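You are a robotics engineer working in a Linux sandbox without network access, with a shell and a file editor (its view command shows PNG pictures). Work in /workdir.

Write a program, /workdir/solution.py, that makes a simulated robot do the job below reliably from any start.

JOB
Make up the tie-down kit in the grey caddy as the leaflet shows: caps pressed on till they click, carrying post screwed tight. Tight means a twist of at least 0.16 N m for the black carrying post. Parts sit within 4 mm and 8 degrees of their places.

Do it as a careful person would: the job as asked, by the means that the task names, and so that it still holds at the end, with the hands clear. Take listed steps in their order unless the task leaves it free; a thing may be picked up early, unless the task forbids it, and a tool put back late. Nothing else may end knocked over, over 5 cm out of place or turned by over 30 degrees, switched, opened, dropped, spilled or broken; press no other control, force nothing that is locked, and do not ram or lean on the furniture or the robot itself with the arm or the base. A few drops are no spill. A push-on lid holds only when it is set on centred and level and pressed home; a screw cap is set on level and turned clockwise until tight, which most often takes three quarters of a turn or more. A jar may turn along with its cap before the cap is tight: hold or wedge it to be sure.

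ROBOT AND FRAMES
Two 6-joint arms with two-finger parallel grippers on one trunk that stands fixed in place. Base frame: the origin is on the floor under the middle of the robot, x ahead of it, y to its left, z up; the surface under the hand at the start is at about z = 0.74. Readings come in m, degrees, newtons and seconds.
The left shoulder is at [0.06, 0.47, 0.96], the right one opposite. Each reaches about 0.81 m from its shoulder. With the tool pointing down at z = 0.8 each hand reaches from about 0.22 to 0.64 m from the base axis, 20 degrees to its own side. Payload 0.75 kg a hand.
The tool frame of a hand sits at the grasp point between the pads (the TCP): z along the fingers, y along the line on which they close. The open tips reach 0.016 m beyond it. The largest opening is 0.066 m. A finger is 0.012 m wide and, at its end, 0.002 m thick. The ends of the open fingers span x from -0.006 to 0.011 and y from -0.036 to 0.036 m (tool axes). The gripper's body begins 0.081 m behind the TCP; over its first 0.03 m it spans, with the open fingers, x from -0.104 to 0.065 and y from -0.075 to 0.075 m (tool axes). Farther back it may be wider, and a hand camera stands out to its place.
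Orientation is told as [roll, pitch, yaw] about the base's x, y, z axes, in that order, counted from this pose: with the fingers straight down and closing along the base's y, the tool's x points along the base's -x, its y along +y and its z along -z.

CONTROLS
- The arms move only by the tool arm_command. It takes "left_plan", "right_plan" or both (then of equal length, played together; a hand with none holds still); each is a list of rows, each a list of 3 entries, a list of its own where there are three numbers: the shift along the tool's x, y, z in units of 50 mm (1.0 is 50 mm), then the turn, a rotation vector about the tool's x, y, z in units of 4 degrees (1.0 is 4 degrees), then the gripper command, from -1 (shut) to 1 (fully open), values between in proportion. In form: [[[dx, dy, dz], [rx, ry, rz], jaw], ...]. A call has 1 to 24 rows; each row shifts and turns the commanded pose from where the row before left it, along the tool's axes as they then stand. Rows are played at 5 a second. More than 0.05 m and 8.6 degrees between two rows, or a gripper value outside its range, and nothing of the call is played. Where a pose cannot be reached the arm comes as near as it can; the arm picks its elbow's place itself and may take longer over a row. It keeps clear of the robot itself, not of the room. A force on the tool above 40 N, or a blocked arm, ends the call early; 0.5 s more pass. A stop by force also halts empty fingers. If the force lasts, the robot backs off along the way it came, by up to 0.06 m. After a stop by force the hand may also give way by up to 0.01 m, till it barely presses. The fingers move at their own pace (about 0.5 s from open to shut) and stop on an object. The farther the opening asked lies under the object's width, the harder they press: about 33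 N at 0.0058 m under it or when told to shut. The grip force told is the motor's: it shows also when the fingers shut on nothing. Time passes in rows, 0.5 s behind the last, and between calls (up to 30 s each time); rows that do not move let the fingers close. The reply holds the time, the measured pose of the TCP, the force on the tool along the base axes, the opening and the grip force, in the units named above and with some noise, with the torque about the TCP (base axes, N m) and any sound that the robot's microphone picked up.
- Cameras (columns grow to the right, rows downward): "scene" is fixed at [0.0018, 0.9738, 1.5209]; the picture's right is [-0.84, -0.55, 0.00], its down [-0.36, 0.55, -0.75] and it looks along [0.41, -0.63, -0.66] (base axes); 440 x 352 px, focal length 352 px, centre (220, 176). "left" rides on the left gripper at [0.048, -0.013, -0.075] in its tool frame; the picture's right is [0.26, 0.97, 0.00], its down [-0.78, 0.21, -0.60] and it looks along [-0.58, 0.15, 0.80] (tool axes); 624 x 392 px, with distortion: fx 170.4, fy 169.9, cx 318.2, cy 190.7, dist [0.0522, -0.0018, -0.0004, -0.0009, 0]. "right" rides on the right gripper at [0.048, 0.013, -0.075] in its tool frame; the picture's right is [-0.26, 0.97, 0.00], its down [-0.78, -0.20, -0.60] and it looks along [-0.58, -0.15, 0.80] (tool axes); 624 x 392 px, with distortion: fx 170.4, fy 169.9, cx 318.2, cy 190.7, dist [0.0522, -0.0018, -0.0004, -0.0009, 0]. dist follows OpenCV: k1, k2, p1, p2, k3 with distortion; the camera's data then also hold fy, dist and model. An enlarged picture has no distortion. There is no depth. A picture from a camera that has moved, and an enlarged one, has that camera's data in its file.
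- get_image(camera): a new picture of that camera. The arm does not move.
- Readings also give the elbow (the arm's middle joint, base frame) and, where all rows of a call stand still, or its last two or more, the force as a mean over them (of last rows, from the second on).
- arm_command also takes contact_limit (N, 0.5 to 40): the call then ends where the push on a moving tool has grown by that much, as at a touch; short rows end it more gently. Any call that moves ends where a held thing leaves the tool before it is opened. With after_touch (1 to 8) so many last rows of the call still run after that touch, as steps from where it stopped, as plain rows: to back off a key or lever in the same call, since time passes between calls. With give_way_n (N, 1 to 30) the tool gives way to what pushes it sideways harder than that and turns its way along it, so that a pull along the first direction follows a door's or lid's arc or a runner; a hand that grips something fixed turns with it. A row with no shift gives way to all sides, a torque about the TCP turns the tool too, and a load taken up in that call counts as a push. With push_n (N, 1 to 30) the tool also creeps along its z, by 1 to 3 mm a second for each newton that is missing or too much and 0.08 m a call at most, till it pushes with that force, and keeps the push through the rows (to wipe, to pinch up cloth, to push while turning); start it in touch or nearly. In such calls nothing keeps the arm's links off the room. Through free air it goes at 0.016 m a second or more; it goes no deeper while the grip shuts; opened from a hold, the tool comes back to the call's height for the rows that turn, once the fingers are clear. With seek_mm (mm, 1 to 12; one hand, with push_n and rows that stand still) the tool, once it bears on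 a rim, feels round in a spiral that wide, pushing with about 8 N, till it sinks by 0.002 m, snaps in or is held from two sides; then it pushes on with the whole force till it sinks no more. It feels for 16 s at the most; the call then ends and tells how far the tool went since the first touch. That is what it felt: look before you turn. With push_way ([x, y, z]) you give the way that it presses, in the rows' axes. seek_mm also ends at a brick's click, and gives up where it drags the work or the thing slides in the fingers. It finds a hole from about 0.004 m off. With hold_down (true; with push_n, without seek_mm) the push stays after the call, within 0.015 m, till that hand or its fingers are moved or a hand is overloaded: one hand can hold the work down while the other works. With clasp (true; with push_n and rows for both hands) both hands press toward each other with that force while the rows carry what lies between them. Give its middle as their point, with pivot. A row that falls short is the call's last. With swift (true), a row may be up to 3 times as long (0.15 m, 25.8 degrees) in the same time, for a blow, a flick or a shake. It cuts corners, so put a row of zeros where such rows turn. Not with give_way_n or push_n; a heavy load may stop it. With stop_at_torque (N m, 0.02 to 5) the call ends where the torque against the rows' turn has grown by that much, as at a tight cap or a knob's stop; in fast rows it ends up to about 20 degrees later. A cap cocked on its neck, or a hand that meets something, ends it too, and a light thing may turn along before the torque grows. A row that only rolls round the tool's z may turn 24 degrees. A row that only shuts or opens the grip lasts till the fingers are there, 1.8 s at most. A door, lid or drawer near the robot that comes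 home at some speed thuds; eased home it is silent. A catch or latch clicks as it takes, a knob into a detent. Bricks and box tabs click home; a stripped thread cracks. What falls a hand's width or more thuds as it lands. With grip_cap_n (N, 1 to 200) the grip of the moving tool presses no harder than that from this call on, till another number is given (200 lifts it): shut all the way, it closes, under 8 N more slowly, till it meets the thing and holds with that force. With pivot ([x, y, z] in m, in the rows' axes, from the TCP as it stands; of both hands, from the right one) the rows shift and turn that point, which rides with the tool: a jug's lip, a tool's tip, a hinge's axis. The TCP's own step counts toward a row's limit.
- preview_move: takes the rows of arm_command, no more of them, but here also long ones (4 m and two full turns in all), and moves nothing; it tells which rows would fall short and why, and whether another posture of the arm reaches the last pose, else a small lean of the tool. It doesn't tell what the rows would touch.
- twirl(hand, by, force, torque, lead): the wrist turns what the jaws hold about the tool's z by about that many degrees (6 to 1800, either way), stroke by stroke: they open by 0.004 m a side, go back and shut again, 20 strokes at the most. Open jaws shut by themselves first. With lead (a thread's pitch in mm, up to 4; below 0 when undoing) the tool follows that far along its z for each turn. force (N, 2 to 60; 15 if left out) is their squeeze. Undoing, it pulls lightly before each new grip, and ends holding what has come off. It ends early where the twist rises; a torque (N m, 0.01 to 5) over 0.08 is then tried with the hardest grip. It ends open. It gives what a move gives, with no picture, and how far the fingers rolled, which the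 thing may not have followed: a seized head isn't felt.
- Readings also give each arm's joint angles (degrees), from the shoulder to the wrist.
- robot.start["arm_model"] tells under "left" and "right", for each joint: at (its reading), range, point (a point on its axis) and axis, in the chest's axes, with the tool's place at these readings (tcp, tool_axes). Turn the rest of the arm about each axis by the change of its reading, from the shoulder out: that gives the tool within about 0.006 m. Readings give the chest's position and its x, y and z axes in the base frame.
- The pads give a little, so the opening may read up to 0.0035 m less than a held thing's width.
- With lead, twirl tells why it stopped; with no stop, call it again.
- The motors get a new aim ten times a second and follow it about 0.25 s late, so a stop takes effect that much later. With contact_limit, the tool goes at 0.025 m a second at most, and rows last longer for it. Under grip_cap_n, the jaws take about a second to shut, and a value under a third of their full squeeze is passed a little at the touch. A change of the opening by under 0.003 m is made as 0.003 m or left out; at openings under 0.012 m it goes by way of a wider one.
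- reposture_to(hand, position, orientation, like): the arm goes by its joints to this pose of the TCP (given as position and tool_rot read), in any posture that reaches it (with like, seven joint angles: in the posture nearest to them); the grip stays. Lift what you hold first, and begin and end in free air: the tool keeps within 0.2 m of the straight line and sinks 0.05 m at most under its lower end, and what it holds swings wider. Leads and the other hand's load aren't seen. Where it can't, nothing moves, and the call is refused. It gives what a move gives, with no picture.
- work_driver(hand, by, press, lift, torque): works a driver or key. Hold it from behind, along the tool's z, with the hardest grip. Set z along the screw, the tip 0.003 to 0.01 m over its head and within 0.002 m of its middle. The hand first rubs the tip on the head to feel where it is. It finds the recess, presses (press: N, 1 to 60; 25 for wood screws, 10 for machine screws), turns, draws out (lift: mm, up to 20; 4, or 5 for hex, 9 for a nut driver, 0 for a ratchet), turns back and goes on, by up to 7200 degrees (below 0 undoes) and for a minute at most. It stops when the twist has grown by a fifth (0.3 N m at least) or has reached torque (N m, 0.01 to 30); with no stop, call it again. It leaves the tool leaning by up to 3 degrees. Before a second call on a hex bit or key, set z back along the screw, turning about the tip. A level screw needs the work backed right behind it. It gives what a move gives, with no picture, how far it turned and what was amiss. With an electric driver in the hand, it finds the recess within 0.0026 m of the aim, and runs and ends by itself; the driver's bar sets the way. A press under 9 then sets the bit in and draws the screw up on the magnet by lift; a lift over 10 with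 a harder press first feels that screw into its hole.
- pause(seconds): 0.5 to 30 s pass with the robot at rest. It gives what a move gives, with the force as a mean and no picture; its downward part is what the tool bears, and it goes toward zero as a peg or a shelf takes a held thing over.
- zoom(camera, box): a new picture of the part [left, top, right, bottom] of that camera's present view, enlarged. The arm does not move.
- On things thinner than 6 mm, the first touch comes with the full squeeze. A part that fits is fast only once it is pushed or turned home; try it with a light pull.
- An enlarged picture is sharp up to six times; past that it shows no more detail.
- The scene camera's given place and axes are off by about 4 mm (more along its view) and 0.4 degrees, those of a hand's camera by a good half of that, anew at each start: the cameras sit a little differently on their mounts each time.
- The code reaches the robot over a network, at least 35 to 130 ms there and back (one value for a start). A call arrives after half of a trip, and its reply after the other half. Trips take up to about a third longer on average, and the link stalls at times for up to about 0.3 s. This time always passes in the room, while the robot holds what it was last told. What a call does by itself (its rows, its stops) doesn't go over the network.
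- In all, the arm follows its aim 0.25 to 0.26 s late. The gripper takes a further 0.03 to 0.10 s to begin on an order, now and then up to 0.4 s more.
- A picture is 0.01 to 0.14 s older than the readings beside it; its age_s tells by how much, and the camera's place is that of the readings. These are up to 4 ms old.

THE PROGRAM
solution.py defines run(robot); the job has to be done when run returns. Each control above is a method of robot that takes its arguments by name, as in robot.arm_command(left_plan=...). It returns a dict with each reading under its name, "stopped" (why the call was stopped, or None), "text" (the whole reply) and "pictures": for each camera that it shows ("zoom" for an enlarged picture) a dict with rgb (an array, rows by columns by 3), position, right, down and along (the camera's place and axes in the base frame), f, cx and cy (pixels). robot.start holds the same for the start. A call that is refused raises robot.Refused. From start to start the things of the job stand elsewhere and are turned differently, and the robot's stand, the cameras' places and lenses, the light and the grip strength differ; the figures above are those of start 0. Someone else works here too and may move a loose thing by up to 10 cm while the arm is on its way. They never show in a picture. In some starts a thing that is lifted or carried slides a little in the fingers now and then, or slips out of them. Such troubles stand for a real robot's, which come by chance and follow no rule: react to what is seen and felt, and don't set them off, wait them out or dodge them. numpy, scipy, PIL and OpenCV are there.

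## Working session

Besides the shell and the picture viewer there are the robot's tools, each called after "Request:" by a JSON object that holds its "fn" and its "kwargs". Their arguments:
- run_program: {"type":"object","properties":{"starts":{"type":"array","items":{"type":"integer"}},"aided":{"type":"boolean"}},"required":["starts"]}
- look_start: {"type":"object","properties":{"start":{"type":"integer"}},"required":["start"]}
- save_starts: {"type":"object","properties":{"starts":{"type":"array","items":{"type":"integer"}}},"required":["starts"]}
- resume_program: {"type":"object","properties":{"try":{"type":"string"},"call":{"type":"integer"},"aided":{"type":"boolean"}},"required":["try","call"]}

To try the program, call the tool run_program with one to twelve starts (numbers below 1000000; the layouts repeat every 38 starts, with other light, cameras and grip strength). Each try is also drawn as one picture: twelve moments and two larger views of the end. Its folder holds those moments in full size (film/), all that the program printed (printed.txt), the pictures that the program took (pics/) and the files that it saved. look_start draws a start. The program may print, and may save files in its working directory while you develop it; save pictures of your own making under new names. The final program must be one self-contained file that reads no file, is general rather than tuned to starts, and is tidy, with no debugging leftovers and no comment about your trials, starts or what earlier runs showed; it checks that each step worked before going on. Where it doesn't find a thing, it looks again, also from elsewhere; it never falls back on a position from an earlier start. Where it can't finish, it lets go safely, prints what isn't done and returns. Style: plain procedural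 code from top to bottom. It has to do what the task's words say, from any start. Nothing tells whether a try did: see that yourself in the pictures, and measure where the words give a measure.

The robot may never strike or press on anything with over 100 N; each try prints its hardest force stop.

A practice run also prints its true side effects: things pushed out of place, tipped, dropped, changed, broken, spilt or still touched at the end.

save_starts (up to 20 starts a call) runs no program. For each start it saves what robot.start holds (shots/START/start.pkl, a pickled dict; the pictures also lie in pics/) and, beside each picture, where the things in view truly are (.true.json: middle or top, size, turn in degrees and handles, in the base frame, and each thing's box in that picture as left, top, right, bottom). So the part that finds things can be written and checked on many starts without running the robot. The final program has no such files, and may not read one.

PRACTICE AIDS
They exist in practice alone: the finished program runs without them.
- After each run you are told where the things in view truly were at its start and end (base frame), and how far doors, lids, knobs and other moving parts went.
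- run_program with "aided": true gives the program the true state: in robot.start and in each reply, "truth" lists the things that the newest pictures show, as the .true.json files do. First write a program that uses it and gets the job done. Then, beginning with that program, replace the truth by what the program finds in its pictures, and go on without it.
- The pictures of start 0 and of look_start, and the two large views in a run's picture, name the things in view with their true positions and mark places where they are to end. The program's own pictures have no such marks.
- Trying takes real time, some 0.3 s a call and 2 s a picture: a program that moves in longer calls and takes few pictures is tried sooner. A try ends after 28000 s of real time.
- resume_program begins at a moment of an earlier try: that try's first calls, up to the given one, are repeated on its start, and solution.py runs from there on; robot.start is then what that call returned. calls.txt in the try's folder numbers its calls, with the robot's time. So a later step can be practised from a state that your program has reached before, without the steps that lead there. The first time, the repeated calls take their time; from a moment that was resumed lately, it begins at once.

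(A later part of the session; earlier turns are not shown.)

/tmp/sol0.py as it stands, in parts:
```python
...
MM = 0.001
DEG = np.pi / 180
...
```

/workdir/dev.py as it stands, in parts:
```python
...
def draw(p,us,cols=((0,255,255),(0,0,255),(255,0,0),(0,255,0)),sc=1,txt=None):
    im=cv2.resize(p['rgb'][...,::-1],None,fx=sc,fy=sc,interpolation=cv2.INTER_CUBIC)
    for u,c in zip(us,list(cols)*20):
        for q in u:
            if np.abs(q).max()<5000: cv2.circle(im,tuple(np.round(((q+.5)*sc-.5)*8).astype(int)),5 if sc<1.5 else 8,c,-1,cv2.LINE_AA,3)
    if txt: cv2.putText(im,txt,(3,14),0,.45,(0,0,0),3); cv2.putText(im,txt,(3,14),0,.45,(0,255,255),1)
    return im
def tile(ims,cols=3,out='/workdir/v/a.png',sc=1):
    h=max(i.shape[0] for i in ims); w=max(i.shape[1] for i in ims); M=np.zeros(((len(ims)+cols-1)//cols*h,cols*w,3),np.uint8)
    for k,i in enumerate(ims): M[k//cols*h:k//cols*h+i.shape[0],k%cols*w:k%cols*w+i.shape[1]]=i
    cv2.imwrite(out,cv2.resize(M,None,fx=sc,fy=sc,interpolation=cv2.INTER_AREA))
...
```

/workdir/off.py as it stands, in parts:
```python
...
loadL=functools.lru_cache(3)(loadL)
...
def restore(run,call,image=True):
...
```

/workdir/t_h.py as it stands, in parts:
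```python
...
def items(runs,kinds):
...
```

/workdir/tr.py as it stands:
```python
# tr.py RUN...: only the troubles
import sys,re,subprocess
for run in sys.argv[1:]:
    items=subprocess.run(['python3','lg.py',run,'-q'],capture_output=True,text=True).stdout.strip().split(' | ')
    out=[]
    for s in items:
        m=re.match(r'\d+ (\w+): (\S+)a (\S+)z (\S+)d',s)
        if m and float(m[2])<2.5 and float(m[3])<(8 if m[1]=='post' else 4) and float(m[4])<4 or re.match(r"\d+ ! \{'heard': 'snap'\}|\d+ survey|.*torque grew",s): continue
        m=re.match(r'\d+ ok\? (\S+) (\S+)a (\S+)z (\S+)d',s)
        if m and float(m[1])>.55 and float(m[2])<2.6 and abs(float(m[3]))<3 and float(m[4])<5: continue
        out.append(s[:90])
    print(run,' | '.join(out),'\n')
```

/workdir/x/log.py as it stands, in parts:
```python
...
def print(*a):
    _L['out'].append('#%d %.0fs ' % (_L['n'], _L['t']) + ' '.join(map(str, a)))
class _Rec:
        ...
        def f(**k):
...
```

Request:
{"fn": "run_program", "kwargs": {"starts": [45,52,53,56,57,58,60,61,62,64], "aided": true}}

```text
start 45: the program ran to its end; ended at 1407 s after 913 calls; force stops 0; side effects: none; picture: runs/025_start45/film.png
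truly, at the start (base frame, m): grey strap caddy middle [0.496, 0.286, 0.775], turned 89.0 degrees; black corner guard middle [0.355, 0.786, 0.762], turned -82.0 degrees; blue strap coil middle [0.324, 0.624, 0.752], turned -155.0 degrees; red strap hook middle [0.462, 0.045, 0.744], turned -95.0 degrees; cam buckle middle [0.412, -0.069, 0.747], turned -23.0 degrees; black corner guard middle [0.714, 0.546, 0.762], turned -94.0 degrees; blue strap coil middle [0.583, 0.504, 0.752], turned -99.0 degrees; red strap hook middle [0.371, -0.221, 0.744], turned 53.0 degrees; cam buckle middle [0.265, 0.016, 0.747], turned 78.0 degrees; black corner guard middle [0.422, 0.624, 0.762], turned 108.0 degrees; yellow strap coil middle [0.619, 0.749, 0.752], turned -180.0 degrees; red strap hook middle [0.554, 0.003, 0.744], turned -86.0 degrees; cam buckle middle [0.253, -0.077, 0.747], turned -3.0 degrees; black corner guard middle [0.279, 0.244, 0.762], turned -138.0 degrees; yellow strap coil middle [0.517, 0.595, 0.752], turned -102.0 degrees; red strap hook middle [0.522, -0.152, 0.744], turned 106.0 degrees
truly, at the end (base frame, m): grey strap caddy middle [0.502, 0.285, 0.775], turned 88.0 degrees; black corner guard middle [0.571, 0.148, 0.77], turned 88.0 degrees; blue strap coil middle [0.497, 0.19, 0.76], turned 142.0 degrees; red strap hook middle [0.438, 0.233, 0.752], turned 88.0 degrees; cam buckle middle [0.566, 0.361, 0.755], turned 88.0 degrees; black corner guard middle [0.58, 0.417, 0.77], turned 178.0 degrees; blue strap coil middle [0.505, 0.379, 0.76], turned -116.0 degrees; red strap hook middle [0.442, 0.341, 0.752], turned 88.0 degrees; cam buckle middle [0.561, 0.204, 0.755], turned 87.0 degrees; black corner guard middle [0.422, 0.154, 0.77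], turned -2.0 degrees; yellow strap coil middle [0.506, 0.38, 0.785], turned 163.0 degrees; red strap hook middle [0.45, 0.339, 0.765], turned 76.0 degrees; cam buckle middle [0.573, 0.255, 0.755], turned -92.0 degrees; black corner guard middle [0.432, 0.422, 0.77], turned -93.0 degrees; yellow strap coil middle [0.498, 0.191, 0.785], turned -147.0 degrees; red strap hook middle [0.438, 0.232, 0.76], turned 87.0 degrees
seated 19 real s 1670 #913 1407s The kit is made up.

start 52: the program ran to its end; ended at 935 s after 692 calls; force stops 0; side effects: none; picture: runs/025_start52/film.png
truly, at the start (base frame, m): grey strap caddy middle [0.46, 0.304, 0.775], turned 180.0 degrees; black corner guard middle [0.464, 0.589, 0.762], turned 45.0 degrees; blue strap coil middle [0.53, 0.796, 0.752], turned -91.0 degrees; red strap hook middle [0.432, 0.122, 0.744], turned -164.0 degrees; cam buckle middle [0.309, 0.139, 0.747], turned -179.0 degrees; black corner guard middle [0.283, 0.619, 0.762], turned 107.0 degrees; blue strap coil middle [0.493, 0.475, 0.752], turned -46.0 degrees; red strap hook middle [0.463, 0.016, 0.744], turned -79.0 degrees; cam buckle middle [0.412, -0.186, 0.747], turned 173.0 degrees; black corner guard middle [0.421, 0.884, 0.762], turned -119.0 degrees; yellow strap coil middle [0.604, 0.514, 0.752], turned -2.0 degrees; red strap hook middle [0.559, 0.078, 0.744], turned 122.0 degrees; cam buckle middle [0.341, -0.113, 0.747], turned -55.0 degrees; black corner guard middle [0.308, 0.484, 0.762], turned 9.0 degrees; yellow strap coil middle [0.416, 0.711, 0.752], turned 82.0 degrees; red strap hook middle [0.58, -0.138, 0.744], turned 100.0 degrees
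truly, at the end (base frame, m): grey strap caddy middle [0.464, 0.303, 0.775], turned 179.0 degrees; black corner guard middle [0.464, 0.589, 0.762], turned 45.0 degrees; blue strap coil middle [0.53, 0.796, 0.752], turned -91.0 degrees; red strap hook middle [0.466, 0.127, 0.744], turned -168.0 degrees; cam buckle middle [0.543, 0.363, 0.755], turned 179.0 degrees; black corner guard middle [0.283, 0.619, 0.762], turned 107.0 degrees; blue strap coil middle [0.493, 0.475, 0.752], turned -46.0 degrees; red strap hook middle [0.463, 0.016, 0.744], turned -79.0 degrees; cam buckle middle [0.491, 0.363, 0.755], turned 179.0 degrees; black corner guard middle [0.421, 0.884, 0.762], turned -119.0 degrees; yellow strap coil middle [0.604, 0.514, 0.752], turned -2.0 degrees; red strap hook middle [0.559, 0.078, 0.744], turned 122.0 degrees; cam buckle middle [0.439, 0.364, 0.755], turned 180.0 degrees; black corner guard middle [0.308, 0.484, 0.762], turned 9.0 degrees; yellow strap coil middle [0.416, 0.711, 0.752], turned 82.0 degrees; red strap hook middle [0.58, -0.138, 0.744], turned 100.0 degrees
seated 3 real s 777 , yellow, yellow, cap, cap, guard, guard, guard, guard, post

start 53: the program ran to its end; ended at 1260 s after 809 calls; force stops 0; side effects: none; picture: runs/025_start53/film.png
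truly, at the start (base frame, m): grey strap caddy middle [0.431, 0.341, 0.775], turned -94.0 degrees; black corner guard middle [0.447, 0.841, 0.762], turned 39.0 degrees; blue strap coil middle [0.32, 0.774, 0.752], turned 155.0 degrees; red strap hook middle [0.474, 0.098, 0.744], turned -123.0 degrees; cam buckle middle [0.578, 0.181, 0.747], turned -178.0 degrees; black corner guard middle [0.489, 0.672, 0.762], turned 12.0 degrees; blue strap coil middle [0.72, 0.653, 0.752], turned 47.0 degrees; red strap hook middle [0.42, -0.153, 0.744], turned -89.0 degrees; cam buckle middle [0.603, -0.043, 0.747], turned 86.0 degrees; black corner guard middle [0.278, 0.851, 0.762], turned -106.0 degrees; yellow strap coil middle [0.273, 0.562, 0.752], turned 180.0 degrees; red strap hook middle [0.508, -0.083, 0.744], turned 174.0 degrees; cam buckle middle [0.382, 0.074, 0.747], turned -104.0 degrees; black corner guard middle [0.491, 0.768, 0.762], turned 156.0 degrees; yellow strap coil middle [0.521, 0.553, 0.752], turned -99.0 degrees; red strap hook middle [0.569, 0.077, 0.744], turned 108.0 degrees
truly, at the end (base frame, m): grey strap caddy middle [0.433, 0.341, 0.775], turned -94.0 degrees; black corner guard middle [0.498, 0.202, 0.77], turned 86.0 degrees; blue strap coil middle [0.439, 0.435, 0.76], turned 106.0 degrees; red strap hook middle [0.498, 0.392, 0.752], turned -93.0 degrees; cam buckle middle [0.369, 0.32, 0.755], turned -94.0 degrees; black corner guard middle [0.368, 0.48, 0.77], turned -94.0 degrees; blue strap coil middle [0.426, 0.246, 0.76], turned 42.0 degrees; red strap hook middle [0.49, 0.283, 0.752], turned -94.0 degrees; cam buckle middle [0.365, 0.266, 0.755], turned -94.0 degrees; black corner guard middle [0.516, 0.469, 0.77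], turned 176.0 degrees; yellow strap coil middle [0.438, 0.435, 0.785], turned 146.0 degrees; red strap hook middle [0.49, 0.283, 0.76], turned -94.0 degrees; cam buckle middle [0.375, 0.422, 0.755], turned -94.0 degrees; black corner guard middle [0.349, 0.211, 0.77], turned -4.0 degrees; yellow strap coil middle [0.426, 0.245, 0.785], turned -133.0 degrees; red strap hook middle [0.497, 0.39, 0.76], turned -95.0 degrees
seated 19 real s 1565 #809 1260s The kit is made up.

start 56: the program ran to its end; ended at 1410 s after 841 calls; force stops 0; side effects: none; picture: runs/025_start56/film.png
truly, at the start (base frame, m): grey strap caddy middle [0.488, 0.252, 0.775], turned -75.0 degrees; black corner guard middle [0.242, 0.398, 0.762], turned 165.0 degrees; blue strap coil middle [0.457, 0.6, 0.752], turned 116.0 degrees; red strap hook middle [0.455, -0.029, 0.744], turned -91.0 degrees; cam buckle middle [0.461, -0.113, 0.747], turned 82.0 degrees; black corner guard middle [0.313, 0.621, 0.762], turned 13.0 degrees; blue strap coil middle [0.45, 0.483, 0.752], turned -5.0 degrees; red strap hook middle [0.569, -0.153, 0.744], turned 102.0 degrees; cam buckle middle [0.315, 0.212, 0.747], turned 3.0 degrees; black corner guard middle [0.559, 0.739, 0.762], turned 12.0 degrees; yellow strap coil middle [0.363, 0.757, 0.752], turned 17.0 degrees; red strap hook middle [0.534, -0.004, 0.744], turned -81.0 degrees; cam buckle middle [0.324, -0.157, 0.747], turned -113.0 degrees; black corner guard middle [0.444, 0.677, 0.762], turned -12.0 degrees; yellow strap coil middle [0.614, 0.611, 0.752], turned 102.0 degrees; red strap hook middle [0.376, -0.284, 0.744], turned -103.0 degrees
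truly, at the end (base frame, m): grey strap caddy middle [0.492, 0.25, 0.775], turned -75.0 degrees; black corner guard middle [0.386, 0.361, 0.77], turned -75.0 degrees; blue strap coil middle [0.516, 0.158, 0.76], turned 57.0 degrees; red strap hook middle [0.537, 0.32, 0.752], turned -75.0 degrees; cam buckle middle [0.453, 0.159, 0.755], turned -75.0 degrees; black corner guard middle [0.454, 0.102, 0.77], turned 15.0 degrees; blue strap coil middle [0.467, 0.342, 0.76], turned -19.0 degrees; red strap hook middle [0.565, 0.214, 0.76], turned -75.0 degrees; cam buckle middle [0.412, 0.311, 0.755], turned -75.0 degrees; black corner guard middle [0.529, 0.399, 0.77], turned -165.0 degrees; yellow strap coil middle [0.467, 0.343, 0.785], turned -42.0 degrees; red strap hook middle [0.566, 0.214, 0.752], turned -76.0 degrees; cam buckle middle [0.439, 0.209, 0.755], turned -76.0 degrees; black corner guard middle [0.597, 0.14, 0.77], turned 105.0 degrees; yellow strap coil middle [0.516, 0.158, 0.785], turned 57.0 degrees; red strap hook middle [0.537, 0.32, 0.76], turned -75.0 degrees
seated 19 real s 1697 #841 1410s The kit is made up.

start 57: the program ran to its end; ended at 1246 s after 788 calls; force stops 0; side effects: none; picture: runs/025_start57/film.png
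truly, at the start (base frame, m): grey strap caddy middle [0.486, 0.186, 0.775], turned -91.0 degrees; black corner guard middle [0.514, 0.649, 0.762], turned -171.0 degrees; blue strap coil middle [0.265, 0.56, 0.752], turned 91.0 degrees; red strap hook middle [0.437, -0.084, 0.744], turned -87.0 degrees; cam buckle middle [0.296, 0.027, 0.747], turned -101.0 degrees; black corner guard middle [0.266, 0.414, 0.762], turned -13.0 degrees; blue strap coil middle [0.725, 0.444, 0.752], turned -9.0 degrees; red strap hook middle [0.47, -0.255, 0.744], turned -115.0 degrees; cam buckle middle [0.303, -0.092, 0.747], turned 70.0 degrees; black corner guard middle [0.406, 0.622, 0.762], turned -120.0 degrees; yellow strap coil middle [0.298, 0.668, 0.752], turned 169.0 degrees; red strap hook middle [0.546, -0.076, 0.744], turned 12.0 degrees; cam buckle middle [0.576, -0.178, 0.747], turned 103.0 degrees; black corner guard middle [0.273, 0.333, 0.762], turned -58.0 degrees; yellow strap coil middle [0.533, 0.445, 0.752], turned 135.0 degrees; red strap hook middle [0.579, -0.267, 0.744], turned -170.0 degrees
truly, at the end (base frame, m): grey strap caddy middle [0.491, 0.181, 0.775], turned -92.0 degrees; black corner guard middle [0.559, 0.045, 0.77], turned 88.0 degrees; blue strap coil middle [0.494, 0.276, 0.76], turned 42.0 degrees; red strap hook middle [0.55, 0.125, 0.752], turned -93.0 degrees; cam buckle middle [0.432, 0.262, 0.755], turned -92.0 degrees; black corner guard middle [0.422, 0.318, 0.77], turned -92.0 degrees; blue strap coil middle [0.486, 0.087, 0.76], turned -26.0 degrees; red strap hook middle [0.555, 0.233, 0.76], turned -92.0 degrees; cam buckle middle [0.43, 0.21, 0.755], turned -92.0 degrees; black corner guard middle [0.57, 0.313, 0.77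], turned 178.0 degrees; yellow strap coil middle [0.496, 0.276, 0.785], turned 109.0 degrees; red strap hook middle [0.55, 0.126, 0.76], turned -92.0 degrees; cam buckle middle [0.426, 0.106, 0.755], turned -92.0 degrees; black corner guard middle [0.411, 0.05, 0.77], turned -2.0 degrees; yellow strap coil middle [0.487, 0.086, 0.785], turned 87.0 degrees; red strap hook middle [0.555, 0.232, 0.752], turned -93.0 degrees
seated 19 real s 1590 #788 1246s The kit is made up.

start 58: the program ran to its end; ended at 1550 s after 965 calls; force stops 0; side effects: none; picture: runs/025_start58/film.png
truly, at the start (base frame, m): grey strap caddy middle [0.44, 0.269, 0.775], turned -83.0 degrees; black corner guard middle [0.278, 0.586, 0.762], turned -66.0 degrees; blue strap coil middle [0.581, 0.514, 0.752], turned -85.0 degrees; red strap hook middle [0.434, 0.027, 0.744], turned 179.0 degrees; cam buckle middle [0.279, 0.061, 0.747], turned -153.0 degrees; black corner guard middle [0.479, 0.753, 0.762], turned 83.0 degrees; blue strap coil middle [0.444, 0.53, 0.752], turned -72.0 degrees; red strap hook middle [0.409, -0.158, 0.744], turned -18.0 degrees; cam buckle middle [0.272, 0.233, 0.747], turned -103.0 degrees; black corner guard middle [0.283, 0.684, 0.762], turned -25.0 degrees; yellow strap coil middle [0.361, 0.627, 0.752], turned 71.0 degrees; red strap hook middle [0.534, -0.172, 0.744], turned 51.0 degrees; cam buckle middle [0.449, -0.051, 0.747], turned 177.0 degrees; black corner guard middle [0.53, 0.62, 0.762], turned 80.0 degrees; yellow strap coil middle [0.249, 0.408, 0.752], turned 26.0 degrees; red strap hook middle [0.253, -0.247, 0.744], turned -67.0 degrees
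truly, at the end (base frame, m): grey strap caddy middle [0.445, 0.265, 0.775], turned -84.0 degrees; black corner guard middle [0.384, 0.124, 0.77], turned 6.0 degrees; blue strap coil middle [0.454, 0.171, 0.76], turned -124.0 degrees; red strap hook middle [0.501, 0.325, 0.752], turned -84.0 degrees; cam buckle middle [0.377, 0.335, 0.755], turned -84.0 degrees; black corner guard middle [0.532, 0.138, 0.77], turned 96.0 degrees; blue strap coil middle [0.435, 0.36, 0.76], turned -96.0 degrees; red strap hook middle [0.501, 0.325, 0.76], turned -84.0 degrees; cam buckle middle [0.382, 0.284, 0.755], turned -84.0 degrees; black corner guard middle [0.505, 0.406, 0.77], turned -174.0 degrees; yellow strap coil middle [0.436, 0.36, 0.785], turned 37.0 degrees; red strap hook middle [0.512, 0.219, 0.752], turned -84.0 degrees; cam buckle middle [0.386, 0.232, 0.755], turned -84.0 degrees; black corner guard middle [0.358, 0.391, 0.77], turned -84.0 degrees; yellow strap coil middle [0.454, 0.171, 0.785], turned 4.0 degrees; red strap hook middle [0.513, 0.217, 0.76], turned -83.0 degrees
seated 19 real s 1810 #965 1550s The kit is made up.

start 60: the program ran to its end; ended at 1536 s after 1010 calls; force stops 0; side effects: none; picture: runs/025_start60/film.png
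truly, at the start (base frame, m): grey strap caddy middle [0.46, 0.3, 0.775], turned -90.0 degrees; black corner guard middle [0.324, 0.669, 0.762], turned -154.0 degrees; blue strap coil middle [0.347, 0.747, 0.752], turned -85.0 degrees; red strap hook middle [0.603, -0.056, 0.744], turned 81.0 degrees; cam buckle middle [0.259, 0.174, 0.747], turned 20.0 degrees; black corner guard middle [0.305, 0.845, 0.762], turned 93.0 degrees; blue strap coil middle [0.509, 0.568, 0.752], turned -46.0 degrees; red strap hook middle [0.418, -0.073, 0.744], turned 102.0 degrees; cam buckle middle [0.422, 0.062, 0.747], turned -107.0 degrees; black corner guard middle [0.254, 0.589, 0.762], turned 152.0 degrees; yellow strap coil middle [0.675, 0.607, 0.752], turned -117.0 degrees; red strap hook middle [0.588, 0.068, 0.744], turned 112.0 degrees; cam buckle middle [0.508, 0.053, 0.747], turned -152.0 degrees; black corner guard middle [0.286, 0.504, 0.762], turned 24.0 degrees; yellow strap coil middle [0.474, 0.684, 0.752], turned -166.0 degrees; red strap hook middle [0.355, -0.178, 0.744], turned 171.0 degrees
truly, at the end (base frame, m): grey strap caddy middle [0.463, 0.295, 0.775], turned -88.0 degrees; black corner guard middle [0.395, 0.157, 0.77], turned 2.0 degrees; blue strap coil middle [0.468, 0.2, 0.76], turned -161.0 degrees; red strap hook middle [0.527, 0.244, 0.76], turned -88.0 degrees; cam buckle middle [0.403, 0.264, 0.755], turned -84.0 degrees; black corner guard middle [0.531, 0.432, 0.77], turned -177.0 degrees; blue strap coil middle [0.459, 0.389, 0.76], turned -72.0 degrees; red strap hook middle [0.523, 0.352, 0.752], turned -88.0 degrees; cam buckle middle [0.398, 0.368, 0.755], turned -85.0 degrees; black corner guard middle [0.384, 0.426, 0.77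], turned -88.0 degrees; yellow strap coil middle [0.468, 0.2, 0.785], turned -144.0 degrees; red strap hook middle [0.523, 0.352, 0.76], turned -87.0 degrees; cam buckle middle [0.4, 0.317, 0.755], turned -85.0 degrees; black corner guard middle [0.542, 0.164, 0.77], turned 92.0 degrees; yellow strap coil middle [0.459, 0.389, 0.785], turned 155.0 degrees; red strap hook middle [0.528, 0.244, 0.752], turned -87.0 degrees
seated 19 real s 1747 #1010 1536s The kit is made up.

start 61: the program ran to its end; ended at 1510 s after 932 calls; force stops 0; side effects: none; picture: runs/025_start61/film.png
truly, at the start (base frame, m): grey strap caddy middle [0.46, 0.25, 0.775], turned -90.0 degrees; black corner guard middle [0.421, 0.495, 0.762], turned -121.0 degrees; blue strap coil middle [0.71, 0.516, 0.752], turned -9.0 degrees; red strap hook middle [0.419, -0.191, 0.744], turned 30.0 degrees; cam buckle middle [0.388, -0.083, 0.747], turned 76.0 degrees; black corner guard middle [0.248, 0.304, 0.762], turned -102.0 degrees; blue strap coil middle [0.539, 0.499, 0.752], turned -160.0 degrees; red strap hook middle [0.461, -0.077, 0.744], turned -97.0 degrees; cam buckle middle [0.391, 0.002, 0.747], turned -108.0 degrees; black corner guard middle [0.254, 0.491, 0.762], turned 22.0 degrees; red strap hook middle [0.559, -0.011, 0.744], turned 92.0 degrees; cam buckle middle [0.246, 0.214, 0.747], turned -83.0 degrees; black corner guard middle [0.315, 0.662, 0.762], turned -48.0 degrees; yellow strap coil middle [0.42, 0.701, 0.752], turned 53.0 degrees; red strap hook middle [0.558, -0.142, 0.744], turned -82.0 degrees; cam buckle middle [0.482, -0.279, 0.747], turned 33.0 degrees
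truly, at the end (base frame, m): grey strap caddy middle [0.463, 0.247, 0.775], turned -91.0 degrees; black corner guard middle [0.539, 0.381, 0.77], turned 179.0 degrees; blue strap coil middle [0.463, 0.153, 0.76], turned -86.0 degrees; red strap hook middle [0.526, 0.193, 0.752], turned -91.0 degrees; cam buckle middle [0.402, 0.221, 0.755], turned -91.0 degrees; black corner guard middle [0.537, 0.111, 0.77], turned 89.0 degrees; blue strap coil middle [0.465, 0.343, 0.76], turned -177.0 degrees; red strap hook middle [0.526, 0.301, 0.752], turned -91.0 degrees; cam buckle middle [0.403, 0.326, 0.755], turned -91.0 degrees; black corner guard middle [0.388, 0.113, 0.77], turned 0.0 degrees; yellow strap coil middle [0.463, 0.152, 0.785], turned 130.0 degrees; red strap hook middle [0.525, 0.193, 0.76], turned -91.0 degrees; cam buckle middle [0.402, 0.273, 0.755], turned -90.0 degrees; black corner guard middle [0.391, 0.383, 0.77], turned -91.0 degrees; yellow strap coil middle [0.465, 0.342, 0.785], turned 6.0 degrees; red strap hook middle [0.526, 0.302, 0.76], turned -90.0 degrees
seated 19 real s 1785 #932 1510s The kit is made up.

start 62: the program ran to its end; ended at 1438 s after 857 calls; force stops 0; side effects: none; picture: runs/025_start62/film.png
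truly, at the start (base frame, m): grey strap caddy middle [0.485, 0.142, 0.775], turned 86.0 degrees; black corner guard middle [0.393, 0.687, 0.762], turned 115.0 degrees; blue strap coil middle [0.323, 0.49, 0.752], turned -100.0 degrees; red strap hook middle [0.449, -0.093, 0.744], turned -100.0 degrees; cam buckle middle [0.321, -0.029, 0.747], turned -21.0 degrees; black corner guard middle [0.411, 0.433, 0.762], turned 98.0 degrees; blue strap coil middle [0.615, 0.552, 0.752], turned -120.0 degrees; red strap hook middle [0.29, -0.371, 0.744], turned 164.0 degrees; cam buckle middle [0.329, -0.146, 0.747], turned 147.0 degrees; black corner guard middle [0.604, 0.399, 0.762], turned 173.0 degrees; yellow strap coil middle [0.28, 0.342, 0.752], turned 13.0 degrees; red strap hook middle [0.549, -0.111, 0.744], turned 146.0 degrees; cam buckle middle [0.524, -0.2, 0.747], turned 159.0 degrees; black corner guard middle [0.315, 0.145, 0.762], turned 168.0 degrees; yellow strap coil middle [0.505, 0.366, 0.752], turned -70.0 degrees; red strap hook middle [0.58, -0.285, 0.744], turned -14.0 degrees
truly, at the end (base frame, m): grey strap caddy middle [0.489, 0.138, 0.775], turned 85.0 degrees; black corner guard middle [0.573, 0.266, 0.77], turned 175.0 degrees; blue strap coil middle [0.481, 0.043, 0.76], turned -89.0 degrees; red strap hook middle [0.431, 0.197, 0.752], turned 86.0 degrees; cam buckle middle [0.544, 0.055, 0.755], turned 85.0 degrees; black corner guard middle [0.404, 0.01, 0.77], turned -5.0 degrees; blue strap coil middle [0.496, 0.232, 0.76], turned -154.0 degrees; red strap hook middle [0.422, 0.088, 0.76], turned 86.0 degrees; cam buckle middle [0.549, 0.107, 0.755], turned 85.0 degrees; black corner guard middle [0.552, -0.001, 0.77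], turned 86.0 degrees; yellow strap coil middle [0.495, 0.233, 0.785], turned 10.0 degrees; red strap hook middle [0.431, 0.197, 0.76], turned 85.0 degrees; cam buckle middle [0.556, 0.21, 0.755], turned 86.0 degrees; black corner guard middle [0.425, 0.277, 0.77], turned -95.0 degrees; yellow strap coil middle [0.481, 0.044, 0.785], turned -104.0 degrees; red strap hook middle [0.422, 0.089, 0.752], turned 86.0 degrees
seated 19 real s 1738 #857 1438s The kit is made up.

start 64: the program ran to its end; ended at 3398 s after 2541 calls; force stops 0; side effects: none; picture: runs/025_start64/film.png
truly, at the start (base frame, m): grey strap caddy middle [0.377, 0.186, 0.775], turned 92.0 degrees; black corner guard middle [0.526, 0.684, 0.762], turned -5.0 degrees; blue strap coil middle [0.575, 0.382, 0.752], turned -81.0 degrees; red strap hook middle [0.57, 0.22, 0.744], turned 72.0 degrees; cam buckle middle [0.466, -0.023, 0.747], turned 92.0 degrees; black corner guard middle [0.451, 0.588, 0.762], turned -92.0 degrees; blue strap coil middle [0.623, 0.524, 0.752], turned 58.0 degrees; red strap hook middle [0.439, -0.148, 0.744], turned -99.0 degrees; cam buckle middle [0.247, -0.051, 0.747], turned 47.0 degrees; black corner guard middle [0.529, 0.492, 0.762], turned 165.0 degrees; yellow strap coil middle [0.344, 0.739, 0.752], turned -7.0 degrees; red strap hook middle [0.381, -0.319, 0.744], turned -163.0 degrees; cam buckle middle [0.362, -0.098, 0.747], turned 83.0 degrees; black corner guard middle [0.279, 0.586, 0.762], turned -30.0 degrees; yellow strap coil middle [0.367, 0.528, 0.752], turned -94.0 degrees; red strap hook middle [0.587, 0.066, 0.744], turned 49.0 degrees
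truly, at the end (base frame, m): grey strap caddy middle [0.377, 0.186, 0.775], turned 92.0 degrees; black corner guard middle [0.456, 0.055, 0.77], turned 93.0 degrees; blue strap coil middle [0.381, 0.092, 0.76], turned -124.0 degrees; red strap hook middle [0.318, 0.128, 0.752], turned 92.0 degrees; cam buckle middle [0.436, 0.266, 0.755], turned 92.0 degrees; black corner guard middle [0.308, 0.049, 0.77], turned 2.0 degrees; blue strap coil middle [0.373, 0.281, 0.76], turned 14.0 degrees; red strap hook middle [0.312, 0.237, 0.752], turned 93.0 degrees; cam buckle middle [0.442, 0.11, 0.755], turned 92.0 degrees; black corner guard middle [0.296, 0.316, 0.77], turned -88.0 degrees; yellow strap coil middle [0.373, 0.281, 0.785], turned -81.0 degrees; red strap hook middle [0.316, 0.128, 0.76], turned 93.0 degrees; cam buckle middle [0.437, 0.214, 0.755], turned 93.0 degrees; black corner guard middle [0.445, 0.323, 0.77], turned -178.0 degrees; yellow strap coil middle [0.38, 0.092, 0.785], turned -150.0 degrees; red strap hook middle [0.312, 0.236, 0.76], turned 93.0 degrees
seated 18 real s 2447 #2541 3398s Not done: post
```

```bash
cd /workdir && python3 tr.py 025_start45 025_start52 025_start53 025_start56 025_start57 | cut -c1-2600
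```

```text
025_start45 127 buckle isn't where it was | 174 buckle: 1.3a 11z 14d | 189 buckle: 7.5a 10z 1.9d | 202 ok? 0.52 1.5a -1.1z 0.7d | 427 hook: 1.0a 5.4z 5.6d | 436 hook: 6.1a -22z 23d | 451 hook doesn't sit on its seat | 473 ok? 0.61 0.5a -3.6z 3.0d | 475 ok? 0.61 0.6a -3.3z 3.0d | 682 guard: 3.2a 3.1z 1.1d | 709 guard: 2.6a 15z 2.0d | 720 guard: 5.4a 12z 6.6d | 761 ok? 0.96 0.6a -3.1z 1.3d | 913 The kit is made up. 

025_start52 152 buckle: 1.4a 7.6z 1.8d | 164 buckle: 7.0a 19z 1.7d | 179 buckle: 6.3a 19z 1.8d | 194 buckle: 1.6a 8.0z 0.3d | 205 buckle: 3.4a 3.7z 1.7d | 285 buckle isn't where it was | 393 grip missed the buckle | 420 caddy wasn't found | 447 caddy wasn't found | 474 caddy wasn't found | 501 caddy wasn't found | 528 caddy wasn't found | 555 caddy wasn't found | 582 caddy wasn't found | 609 caddy wasn't found | 636 caddy wasn't found | 663 caddy wasn't found | 690 caddy wasn't found | 692 Not done: buckle, hook, hook, hook, hook, blue, blue, yellow, yellow, cap, cap, guard, 

025_start53 144 buckle: 0.9a 14z 0.2d | 151 buckle: 3.3a 5.7z 1.0d | 174 buckle: 3.5a 1.4z 1.4d | 253 buckle: 1.4a -1.1z 4.8d | 567 ok? 0.79 0.2a 3.0z 0.4d | 608 guard: 0.8a 6.5z 0.4d | 633 guard: 1.2a 5.1z 0.3d | 637 ok? 0.96 0.6a -5.3z 1.4d | 686 guard: 0.8a 5.2z 0.8d | 809 The kit is made up. 

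025_start56 103 buckle isn't where it was | 183 buckle: 1.4a 2.1z 4.6d | 554 ok? 0.92 0.1a 3.1z 0.6d | 602 ok? 0.86 0.3a 3.3z 0.2d | 691 guard isn't where it was | 841 The kit is made up. 

025_start57 562 ok? 0.76 0.3a 3.5z 0.2d | 788 The kit is made up. 
```

```bash
cd /workdir && python3 tr.py 025_start58 025_start60 025_start61 025_start62 | cut -c1-2000; python3 tr.py 025_start64 | cut -c1-3800
```

```text
025_start58 220 buckle: 3.3a 13z 0.9d | 244 ! {'stopped in row 7 (left hand)': 'the held thing left the tool | 245 left arm was stopped in row 7 (left hand): the held thing left the tool | 260 stray? hook 0.71 [478 55 743] lean 1 out [([475 057 744], -159, 0)] | 270 grip missed the hook | 289 hook isn't where it was | 304 stray? hook 0.62 [391 22 743] lean 1 out [([39 022 744], -160, 0)] | 304 stray? hook 0.76 [391 21 743] lean 1 out [([39 022 744], -160, 0)] | 589 ok? 0.85 0.2a 3.1z 0.2d | 620 ok? 0.86 0.1a 3.6z 0.3d | 660 guard: 6.9a 20z 1.5d | 725 no way to take the guard to its place | 835 post isn't where it was | 965 The kit is made up. 

025_start60 122 buckle: 0.9a 3.9z 5.1d | 156 buckle: 0.9a 5.4z 0.5d | 324 hook: 0.6a 4.5z 0.4d | 350 hook: 1.5a 6.4z 6.4d | 362 hook: 0.5a 5.7z 7.1d | 370 hook: 1.8a 6.6z 6.8d | 371 ! {'stopped in row 4 (left hand)': 'the held thing left the tool | 372 left arm was stopped in row 4 (left hand): the held thing left the tool | 566 ok? 0.88 0.3a 3.0z 0.3d | 611 ok? 0.87 0.2a 3.0z 0.5d | 638 guard isn't where it was | 724 guard: 6.4a -1.0z 0.6d | 736 guard: 3.8a 8.1z 4.7d | 740 ok? 0.36 2.0a -0.2z 1.6d | 740 guard doesn't sit on its seat | 761 stray? guard 0.45 [383 440 778 ] lean 30 in [([392 436 776], -90, 30)] | 761 stray? guard 0.47 [383 439 777] lean 45 in [([392 436 776], -90, 30)] | 776 guard has swung in the fingers |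 819 caddy isn't where it was | 869 ok? 0.96 1.1a -3.4z 1.4d | 1010 The kit is made up. 

025_start61 126 buckle: 8.0a 15z 1.8d | 139 buckle: 1.5a 16z 0.7d | 148 buckle: 1.5a 4.8z 0.6d | 168 ! {'stopped in row 1 (left hand)': 'the held thing left the tool | 169 left arm was stopped in row 1 (left hand): the held thing left the tool | 184 stray? buckle 0.83 [255 211 747 ] lean 1 out [([25 214 747], -84, 0)] | 193 grip missed the buckle | 261 buckle: 2.5a -0.5z 0.9d | 543 blue: 4.9a -1.2z 0.7d | 555 blue: 3.0a -0.8z 0.9d | 698 guard: 3.0a -0.0z 2.1d | 724 ok? 0.83 1.0a -4.5z 2.0d | 728 guard isn't where it was | 767 ok? 0.78 1.4a -3.1z 1.3d | 793 post isn't where it was | 932 The kit is made up. 

025_start62 122 buckle: 2.5a 0.7z 2.2d | 152 buckle isn't where it was | 167 stray? buckle 0.81 [300 2.8 747 ] lean 1 out [([294 001 747], 56, 0)] | 371 hook: 1.0a 4.0z 1.0d | 542 ok? 0.86 0.2a 3.7z 0.4d | 717 guard: 2.5a 3.2z 0.5d | 727 post isn't where it was | 857 The kit is made up. 

025_start64 102 buckle isn't where it was | 121 buckle isn't where it was | 534 ok? 0.80 0.4a 3.4z 0.3d | 662 guard: 10a 16z 1.9d | 696 guard: 3.8a 0.4z 1.7d | 841 post didn't get near enough to its seat | 997 post didn't get near enough to its seat | 1149 post didn't get near enough to its seat | 1304 post didn't get near enough to its seat | 1459 post didn't get near enough to its seat | 1614 post didn't get near enough to its seat | 1769 post didn't get near enough to its seat | 1922 post didn't get near enough to its seat | 2076 post didn't get near enough to its seat | 2231 post didn't get near enough to its seat | 2385 post didn't get near enough to its seat | 2539 post didn't get near enough to its seat | 2541 Not done: post 
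```

```bash
cd /workdir && python3 lg.py 025_start64 700 1000 -p | cut -c1-2200; echo; python3 lg.py 025_start52 90 425 -p -s | cut -c1-2600
```

```text
700 ok? 0.89 1.8a -1.5z 3.1d | 700 plan post [258 -152 758] cost 1.8 right w42 tilt 20 stop [279 -158] | 706 plan post [255 -151 758 ] cost 2.3 right w42 tilt 28 stop [298 -139] | 722 plan post [324 -184 758] cost 0.2 right w42 tilt 1 stop [298 -139] | 726 plan post [328 -178 758 ] cost 0.2 right w42 tilt 1 stop [324 -133] | 741 plan post [324 -184 758] cost 0.1 right w42 tilt 1 stop [324 -133] | 745 plan post [321 -183 758 ] cost 0.1 right w42 tilt 1 stop [324 -133] | 761 plan post [324 -184 758] cost 0.1 right w42 tilt 1 stop [324 -133] | 765 plan post [321 -183 758 ] cost 0.1 right w42 tilt 1 stop [324 -133] | 781 plan post [324 -184 758] cost 0.1 right w42 tilt 1 stop [324 -133] | 785 plan post [326 -182 758 ] cost 0.1 right w42 tilt 1 stop [324 -133] | 801 plan post [324 -184 758] cost 0.1 right w42 tilt 1 stop [324 -133] | 805 plan post [324 -183 758 ] cost 0.1 right w42 tilt 1 stop [324 -133] | 821 plan post [324 -184 758] cost 0.1 right w42 tilt 1 stop [324 -133] | 825 plan post [323 -183 758 ] cost 0.1 right w42 tilt 1 stop [324 -133] | 841 post didn't get near enough to its seat | 856 plan post [324 -184 758] cost 0.1 right w42 tilt 1 stop [324 -133] | 860 plan post [322 -183 758 ] cost 0.1 right w42 tilt 1 stop [324 -133] | 876 plan post [324 -184 758] cost 0.1 right w42 tilt 1 stop [324 -133] | 880 plan post [322 -184 758 ] cost 0.1 right w42 tilt 1 stop [324 -133] | 897 plan post [324 -184 758] cost 0.1 right w42 tilt 1 stop [324 -133] | 901 plan post [322 -183 758 ] cost 0.1 right w42 tilt 1 stop [324 -133] | 917 plan post [324 -184 758] cost 0.1 right w42 tilt 1 stop [324 -133] | 921 plan post [325 -180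 758 ] cost 0.1 right w42 tilt 1 stop [324 -133] | 937 plan post [324 -184 758] cost 0.1 right w42 tilt 1 stop [324 -133] | 941 plan post [323 -183 758 ] cost 0.1 right w42 tilt 1 stop [324 -133] | 957 plan post [324 -184 758] cost 0.1 right w42 tilt 1 stop [324 -133] | 961 plan post [323 -183 758 ] cost 0.1 right w42 tilt 1 stop [324 -133] | 977 plan post [324 -184 758] cost 0.1 right w42 tilt 1 stop [324 -133] | 981 plan post [325 -182 758 ] cost 0.1 right w42 tilt 1 stop [324 -133] | 997 post didn't get near enough to its seat

122 survey [493 314 181] blue(494,490|0.73) blue(524,814|0.72) buckle(305,149|0.79) buckle(409,-209|0.77) buckle(349,-126|0.76) buckle(485,-164|0.75) cap(573,688|0.80) cap(282,916|0.76) guard(461,604|0.66) guard(411,892|0.61) guard(310,497|0.56) guard(281,631|0.49) hook(588,-158|0.75) hook(476,7|0.69) hook(443,113|0.56) hook(571,91|0.55) post(337,-17|0.40) yellow(607,530|0.72) yellow(411,727|0.70) | 122 plan buckle [305 148 747 ] cost 0.2 left w34 tilt 1 | 128 plan buckle [317 146 747 ] cost 0.3 left w34 tilt 10 | 152 buckle: 1.4a 7.6z 1.8d | 164 buckle: 7.0a 19z 1.7d | 179 buckle: 6.3a 19z 1.8d | 194 buckle: 1.6a 8.0z 0.3d | 205 buckle: 3.4a 3.7z 1.7d | 209 ok? 0.85 1.9a -1.2z 1.1d | 209 plan buckle [409 -209 747 ] cost 3.4 right w34 tilt 10 stop [284 104] | 216 plan buckle [418 -175 747 ] cost 3.6 right w34 tilt 10 stop [284 104] | 220 plan buckle [416 -187 747 ] cost 3.3 right w34 tilt 10 stop [284 104] | 240 plan buckle [284 104 747] cost 0.1 left w34 tilt 1 | 247 plan buckle [287 111 747 ] cost 0.1 left w34 tilt 1 | 263 buckle: 1.1a 2.0z 1.2d | 267 ok? 0.83 1.4a -1.4z 1.7d | 267 plan buckle [485 -164 747 ] cost 3.3 right w34 tilt 10 stop [284 104] | 273 plan buckle [497 -144 747 ] cost 3.7 right w34 tilt 10 stop [284 104] | 277 plan buckle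 [474 -133 747 ] cost 4.8 right w34 tilt 20 stop [284 104] | 281 plan buckle [505 -152 747 ] cost 6.0 right w34 tilt 20 stop [284 104] | 285 buckle isn't where it was | 300 plan buckle [342 -117 747 ] cost 2.9 right w34 tilt 10 stop [268 16] | 304 plan buckle [357 -111 747 ] cost 3.0 right w34 tilt 1 stop [268 16] | 308 plan buckle [341 -123 747 ] cost 3.1 left w34 tilt 28 | 315 plan buckle [356 -105 747 ] cost 5.0 right w34 tilt 1 stop [268 16] | 322 plan buckle [349 -121 747 ] cost 2.8 right w34 tilt 1 stop [268 16] | 341 plan buckle [268 16 747] cost 0.1 left w34 tilt 1 | 347 plan buckle [274 25 747 ] cost 0.1 left w34 tilt 1 | 365 buckle: 1.0a 0.2z 0.5d | 369 ok? 0.84 1.2a -1.4z 2.0d | 369 plan buckle [485 -156 747 ] cost 2.8 right w34 tilt 10 stop [268 16] | 375 plan buckle [498 -142 747 ] cost 3.3 right w34 tilt 1 stop [268 16] | 379 plan buckle [486 -160 747 ] cost 3.8 right w34 tilt 1 stop [268 16] | 383 plan buckle [481 -155 747 ] cost 4.7 right w46 tilt 1 stop [268 16] | 393 grip missed the buckle | 420 caddy wasn't found
```

```bash
cd /workdir && grep -A2 survey runs/025_start52/out.txt | tail -2 | cut -c1-220; for r in 45 53 56 57 58 60 61 62 64; do grep -A2 survey runs/025_start$r/out.txt | head -3 | cut -c1-150 | sed 's/blue.*//' | sed 's/  */ /g' | tr '\n' ' '; echo; done; cat > t36.py <<'E'
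exec(open('off.py').read())
np.set_printoptions(precision=0,suppress=True,linewidth=200)
run=sys.argv[1]; L=loadL(run); a,b=map(int,sys.argv[2:4])
for c,P in L['pics'].items():
    if a<=c<=b:
        F=[f for f in L['fits'] if f['call']==c and f['kind']=='caddy' and f['by']=='sight_caddy']
        if F: print(c,P['hand'][0],P['by'][-1][:9],' '.join('%.2f %s%.0f'%(f['found'],(f['C']@f['T'])[:3,3]/MM,np.arctan2((f['C']@f['T'])[1,0],(f['C']@f['T'])[0,0])/DEG) for f in F[:3]))
E
timeout 100 python3 t36.py 025_start52 0 125
```

```text
#122 137s    left [ 0.3  1.  -0.2  0.7 -0.1  0.1  2.4 -0.2  1.1 -0.4 -0.4  0.2 -0.1  0.3  0. ] [-1.7  0.8  4.2]
#122 137s    right [-0.3 -0.9  4.8 -0.4 -1.  -1.9 -1.8  4.5 -0.2  1.1 -0.4 -2.   0.3  1.3  0. ] [ 2.1  0.  -1.8]
#97 99s survey [495.5 291.4 89.3]  #97 99s left [ 0.3 1.8 0.5 0.8 0. -0. -1.1 0.7 0.9 -0.2 0.6 -0.1 0.3 -0. 0. ] [ 4.4 -1.5 -3.1] #97 99s right [-0.2 -1.8 -0.2 -0.6 -0.6 0.2 4.3 -2.2 1. 0.3 -0.2 0.1 -0.2 -0.6 0. ] [-1.7 -0.1 -0.3] 
#111 109s survey [429.8 356.5 265.7]  #111 109s left [ 0.2 -6.8 -5.1 -1. 1.7 -2.9 4.3 1.1 -2.9 -0.7 -2.8 -1.3 0.9 -0.2 -0.2] [-3. 1.7 2.8] #111 109s right [-0.3 6.7 2.8 1.2 1.6 -2.1 -2.9 0.6 2.3 -2. 1.3 -1.7 -0.1 0.8 0.1] [-0.5 -0.7 1.7] 
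#96 108s survey [482.1 258.1 -74. ]  #96 108s left [-0.4 1. 0.1 0.3 0.2 -0.2 0.9 2.3 3.1 -0.3 0.4 0.2 -0.1 0.2 0.1] [0.2 0.7 3.4] #96 108s right [ 0.5 -1. 0.5 -0.8 0.1 -0.4 3.8 1.1 0.6 -0.7 -1.4 0.4 -0.3 0.2 0. ] [-0. -1.3 -0.5] 
#96 97s survey [487. 185.3 269.3]  #96 97s left [ 0.8 1.8 1.5 1.1 0.4 -0.4 -3.4 0.3 -0.8 -0.1 -0.3 -0.6 -0.1 -0.1 -0. ] [ 1.1 -1.8 -3. ] #96 97s right [-0.7 -1.7 -1.6 -0.3 -0.5 0.1 1.7 -0.2 -1.2 0.1 -0.7 1.1 -0.1 -0.1 -0. ] [-1.2 -2.3 -0.2] 
#96 97s survey [444. 266.9 -83.5]  #96 97s left [-1.4 -0.6 0.7 -1.2 0.3 -0.1 2.8 -2.1 1.4 0. -1. -0.2 0.1 -0.1 0.1] [-0.4 -0.8 2.6] #96 97s right [ 1.4 0.7 0.1 -0.2 0.4 -0.4 -1.2 1.4 -1. -0.4 -0.1 1. -0. -0.2 -0. ] [-0.3 0.8 -5.5] 
#96 97s survey [450.8 302.8 270.4]  #96 97s left [-0.3 -0.1 0.5 -0.6 0.2 0.1 2.9 2.4 -3.5 0.1 -1.1 0.4 -0.1 0.1 -0.1] [-0.1 0.3 0.8] #96 97s right [ 0.4 0. -0.6 0.2 -0.2 0.2 0.9 0.8 2.4 -0.5 -0.4 0.4 -0.1 -0.1 0.1] [-0.3 -0.9 0.2] 
#96 98s survey [466. 245.1 -90.6]  #96 98s left [-0.8 0.8 -0.2 0. 0.2 -0.5 -1.9 -1.9 0.3 -0.8 -0.7 0.1 -0.2 0. 0. ] [-1.1 0.5 2.5] #96 98s right [ 0.8 -0.8 -1.1 -0.7 -0.4 0.2 0.6 0.6 1.8 -0.5 -1.1 1. -0.4 -0.1 0.1] [0.4 0.3 0.4] 
#96 101s survey [490.7 145. 86.4]  #96 101s left [-0.3 0.8 0.9 0.3 0. 0.3 0.2 -2. -0.5 0.3 0.1 -0.3 -0.3 0. -0. ] [-3.5 0.9 1.4] #96 101s right [ 0.3 -0.8 -2.4 -0.6 -0.4 -0.5 2.9 -1.5 2.4 -0.5 -0.7 1.5 -0.2 -0.1 0.1] [ 5. -0.4 -5.2] 
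#96 105s survey [377.6 188.3 92.8]  #96 105s left [-0.6 0.7 -0.3 0.2 0.2 -0.4 0.3 0.8 1.7 -1.2 0.2 0.1 0.1 0.1 0.1] [0.1 3.5 4.2] #96 105s right [ 0.6 -0.7 -1.4 -0.8 -0.5 -0.4 3.2 0. 1.4 -0.5 -1.3 1. 0. -0.2 0.1] [-0.1 1.5 -0.7] 
12 r look_roun 0.51 [467. 294. 742.]0 0.54 [469. 290. 749.]-177 0.51 [486. 246. 736.]-174
16 r look_roun 0.55 [464. 290. 753.]2 0.75 [465. 312. 750.]180 0.51 [489. 261. 751.]-175
20 r look_roun 0.23 [469. 195. 765.]174
24 r look_roun 0.47 [483. 266. 752.]175
28 r look_roun 0.47 [505. 270. 745.]176
32 r look_roun 0.73 [473. 290. 739.]179
37 l look_roun 0.77 [458. 298. 741.]2 0.86 [458. 298. 741.]-178 0.86 [458. 298. 741.]-178
41 l look_roun 0.91 [470. 298. 748.]-178
45 l look_roun 0.64 [476. 295. 744.]2 0.77 [472. 297. 747.]-178 0.77 [472. 297. 747.]-178
49 l look_roun 0.88 [471. 297. 749.]-178
53 l look_roun 0.89 [467. 292. 746.]-178
65 l look_roun 0.24 [528. 265. 734.]180
69 l look_roun 0.29 [455. 288. 734.]178
74 l calibrate 0.40 [452. 298. 745.]-175
75 l calibrate 0.84 [456. 302. 740.]-177
79 l look_near 0.88 [449. 298. 736.]-178
83 l look_near 0.92 [460. 299. 741.]-177
87 l look_near 0.84 [449. 297. 736.]-178
91 l calibrate 0.72 [461. 310. 740.]-180
95 l calibrate 0.80 [461. 309. 740.]-180
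101 r calibrate 0.54 [481. 322. 742.]179
105 r calibrate 0.53 [459. 326. 742.]-180
109 r calibrate 0.57 [476. 300. 754.]-180
110 r calibrate 0.55 [477. 301. 753.]-180
114 r look_near 0.50 [493. 312. 742.]-179
118 r look_near 0.63 [466. 293. 756.]-180
122 r look_near 0.52 [483. 312. 740.]177
```

```bash
cd /workdir && cat > t37.py <<'E'
# whole pictures with the last caddy fit
exec(open('off.py').read())
ims=[]
for a in sys.argv[1:]:
    run,c=a.split(':'); p=restore(run,int(c)); F=[f for f in loadL(run)['fits'] if f['call']==p['call'] and f['kind']=='caddy' and f['by']=='sight_caddy']
    f=max(F,key=lambda f:f['found']); im=draw(p,[f['u'][::2]]); cv2.putText(im,f"{run[9:]}:{p['call']} {f['found']:.2f}",(3,14),0,.5,(0,255,255),1); ims.append(im)
tile(ims,2)
E
timeout 100 python3 t37.py 025_start52:16 025_start52:32 025_start52:101 025_start52:105 025_start52:109 025_start52:114
```

```text
(no output)
```

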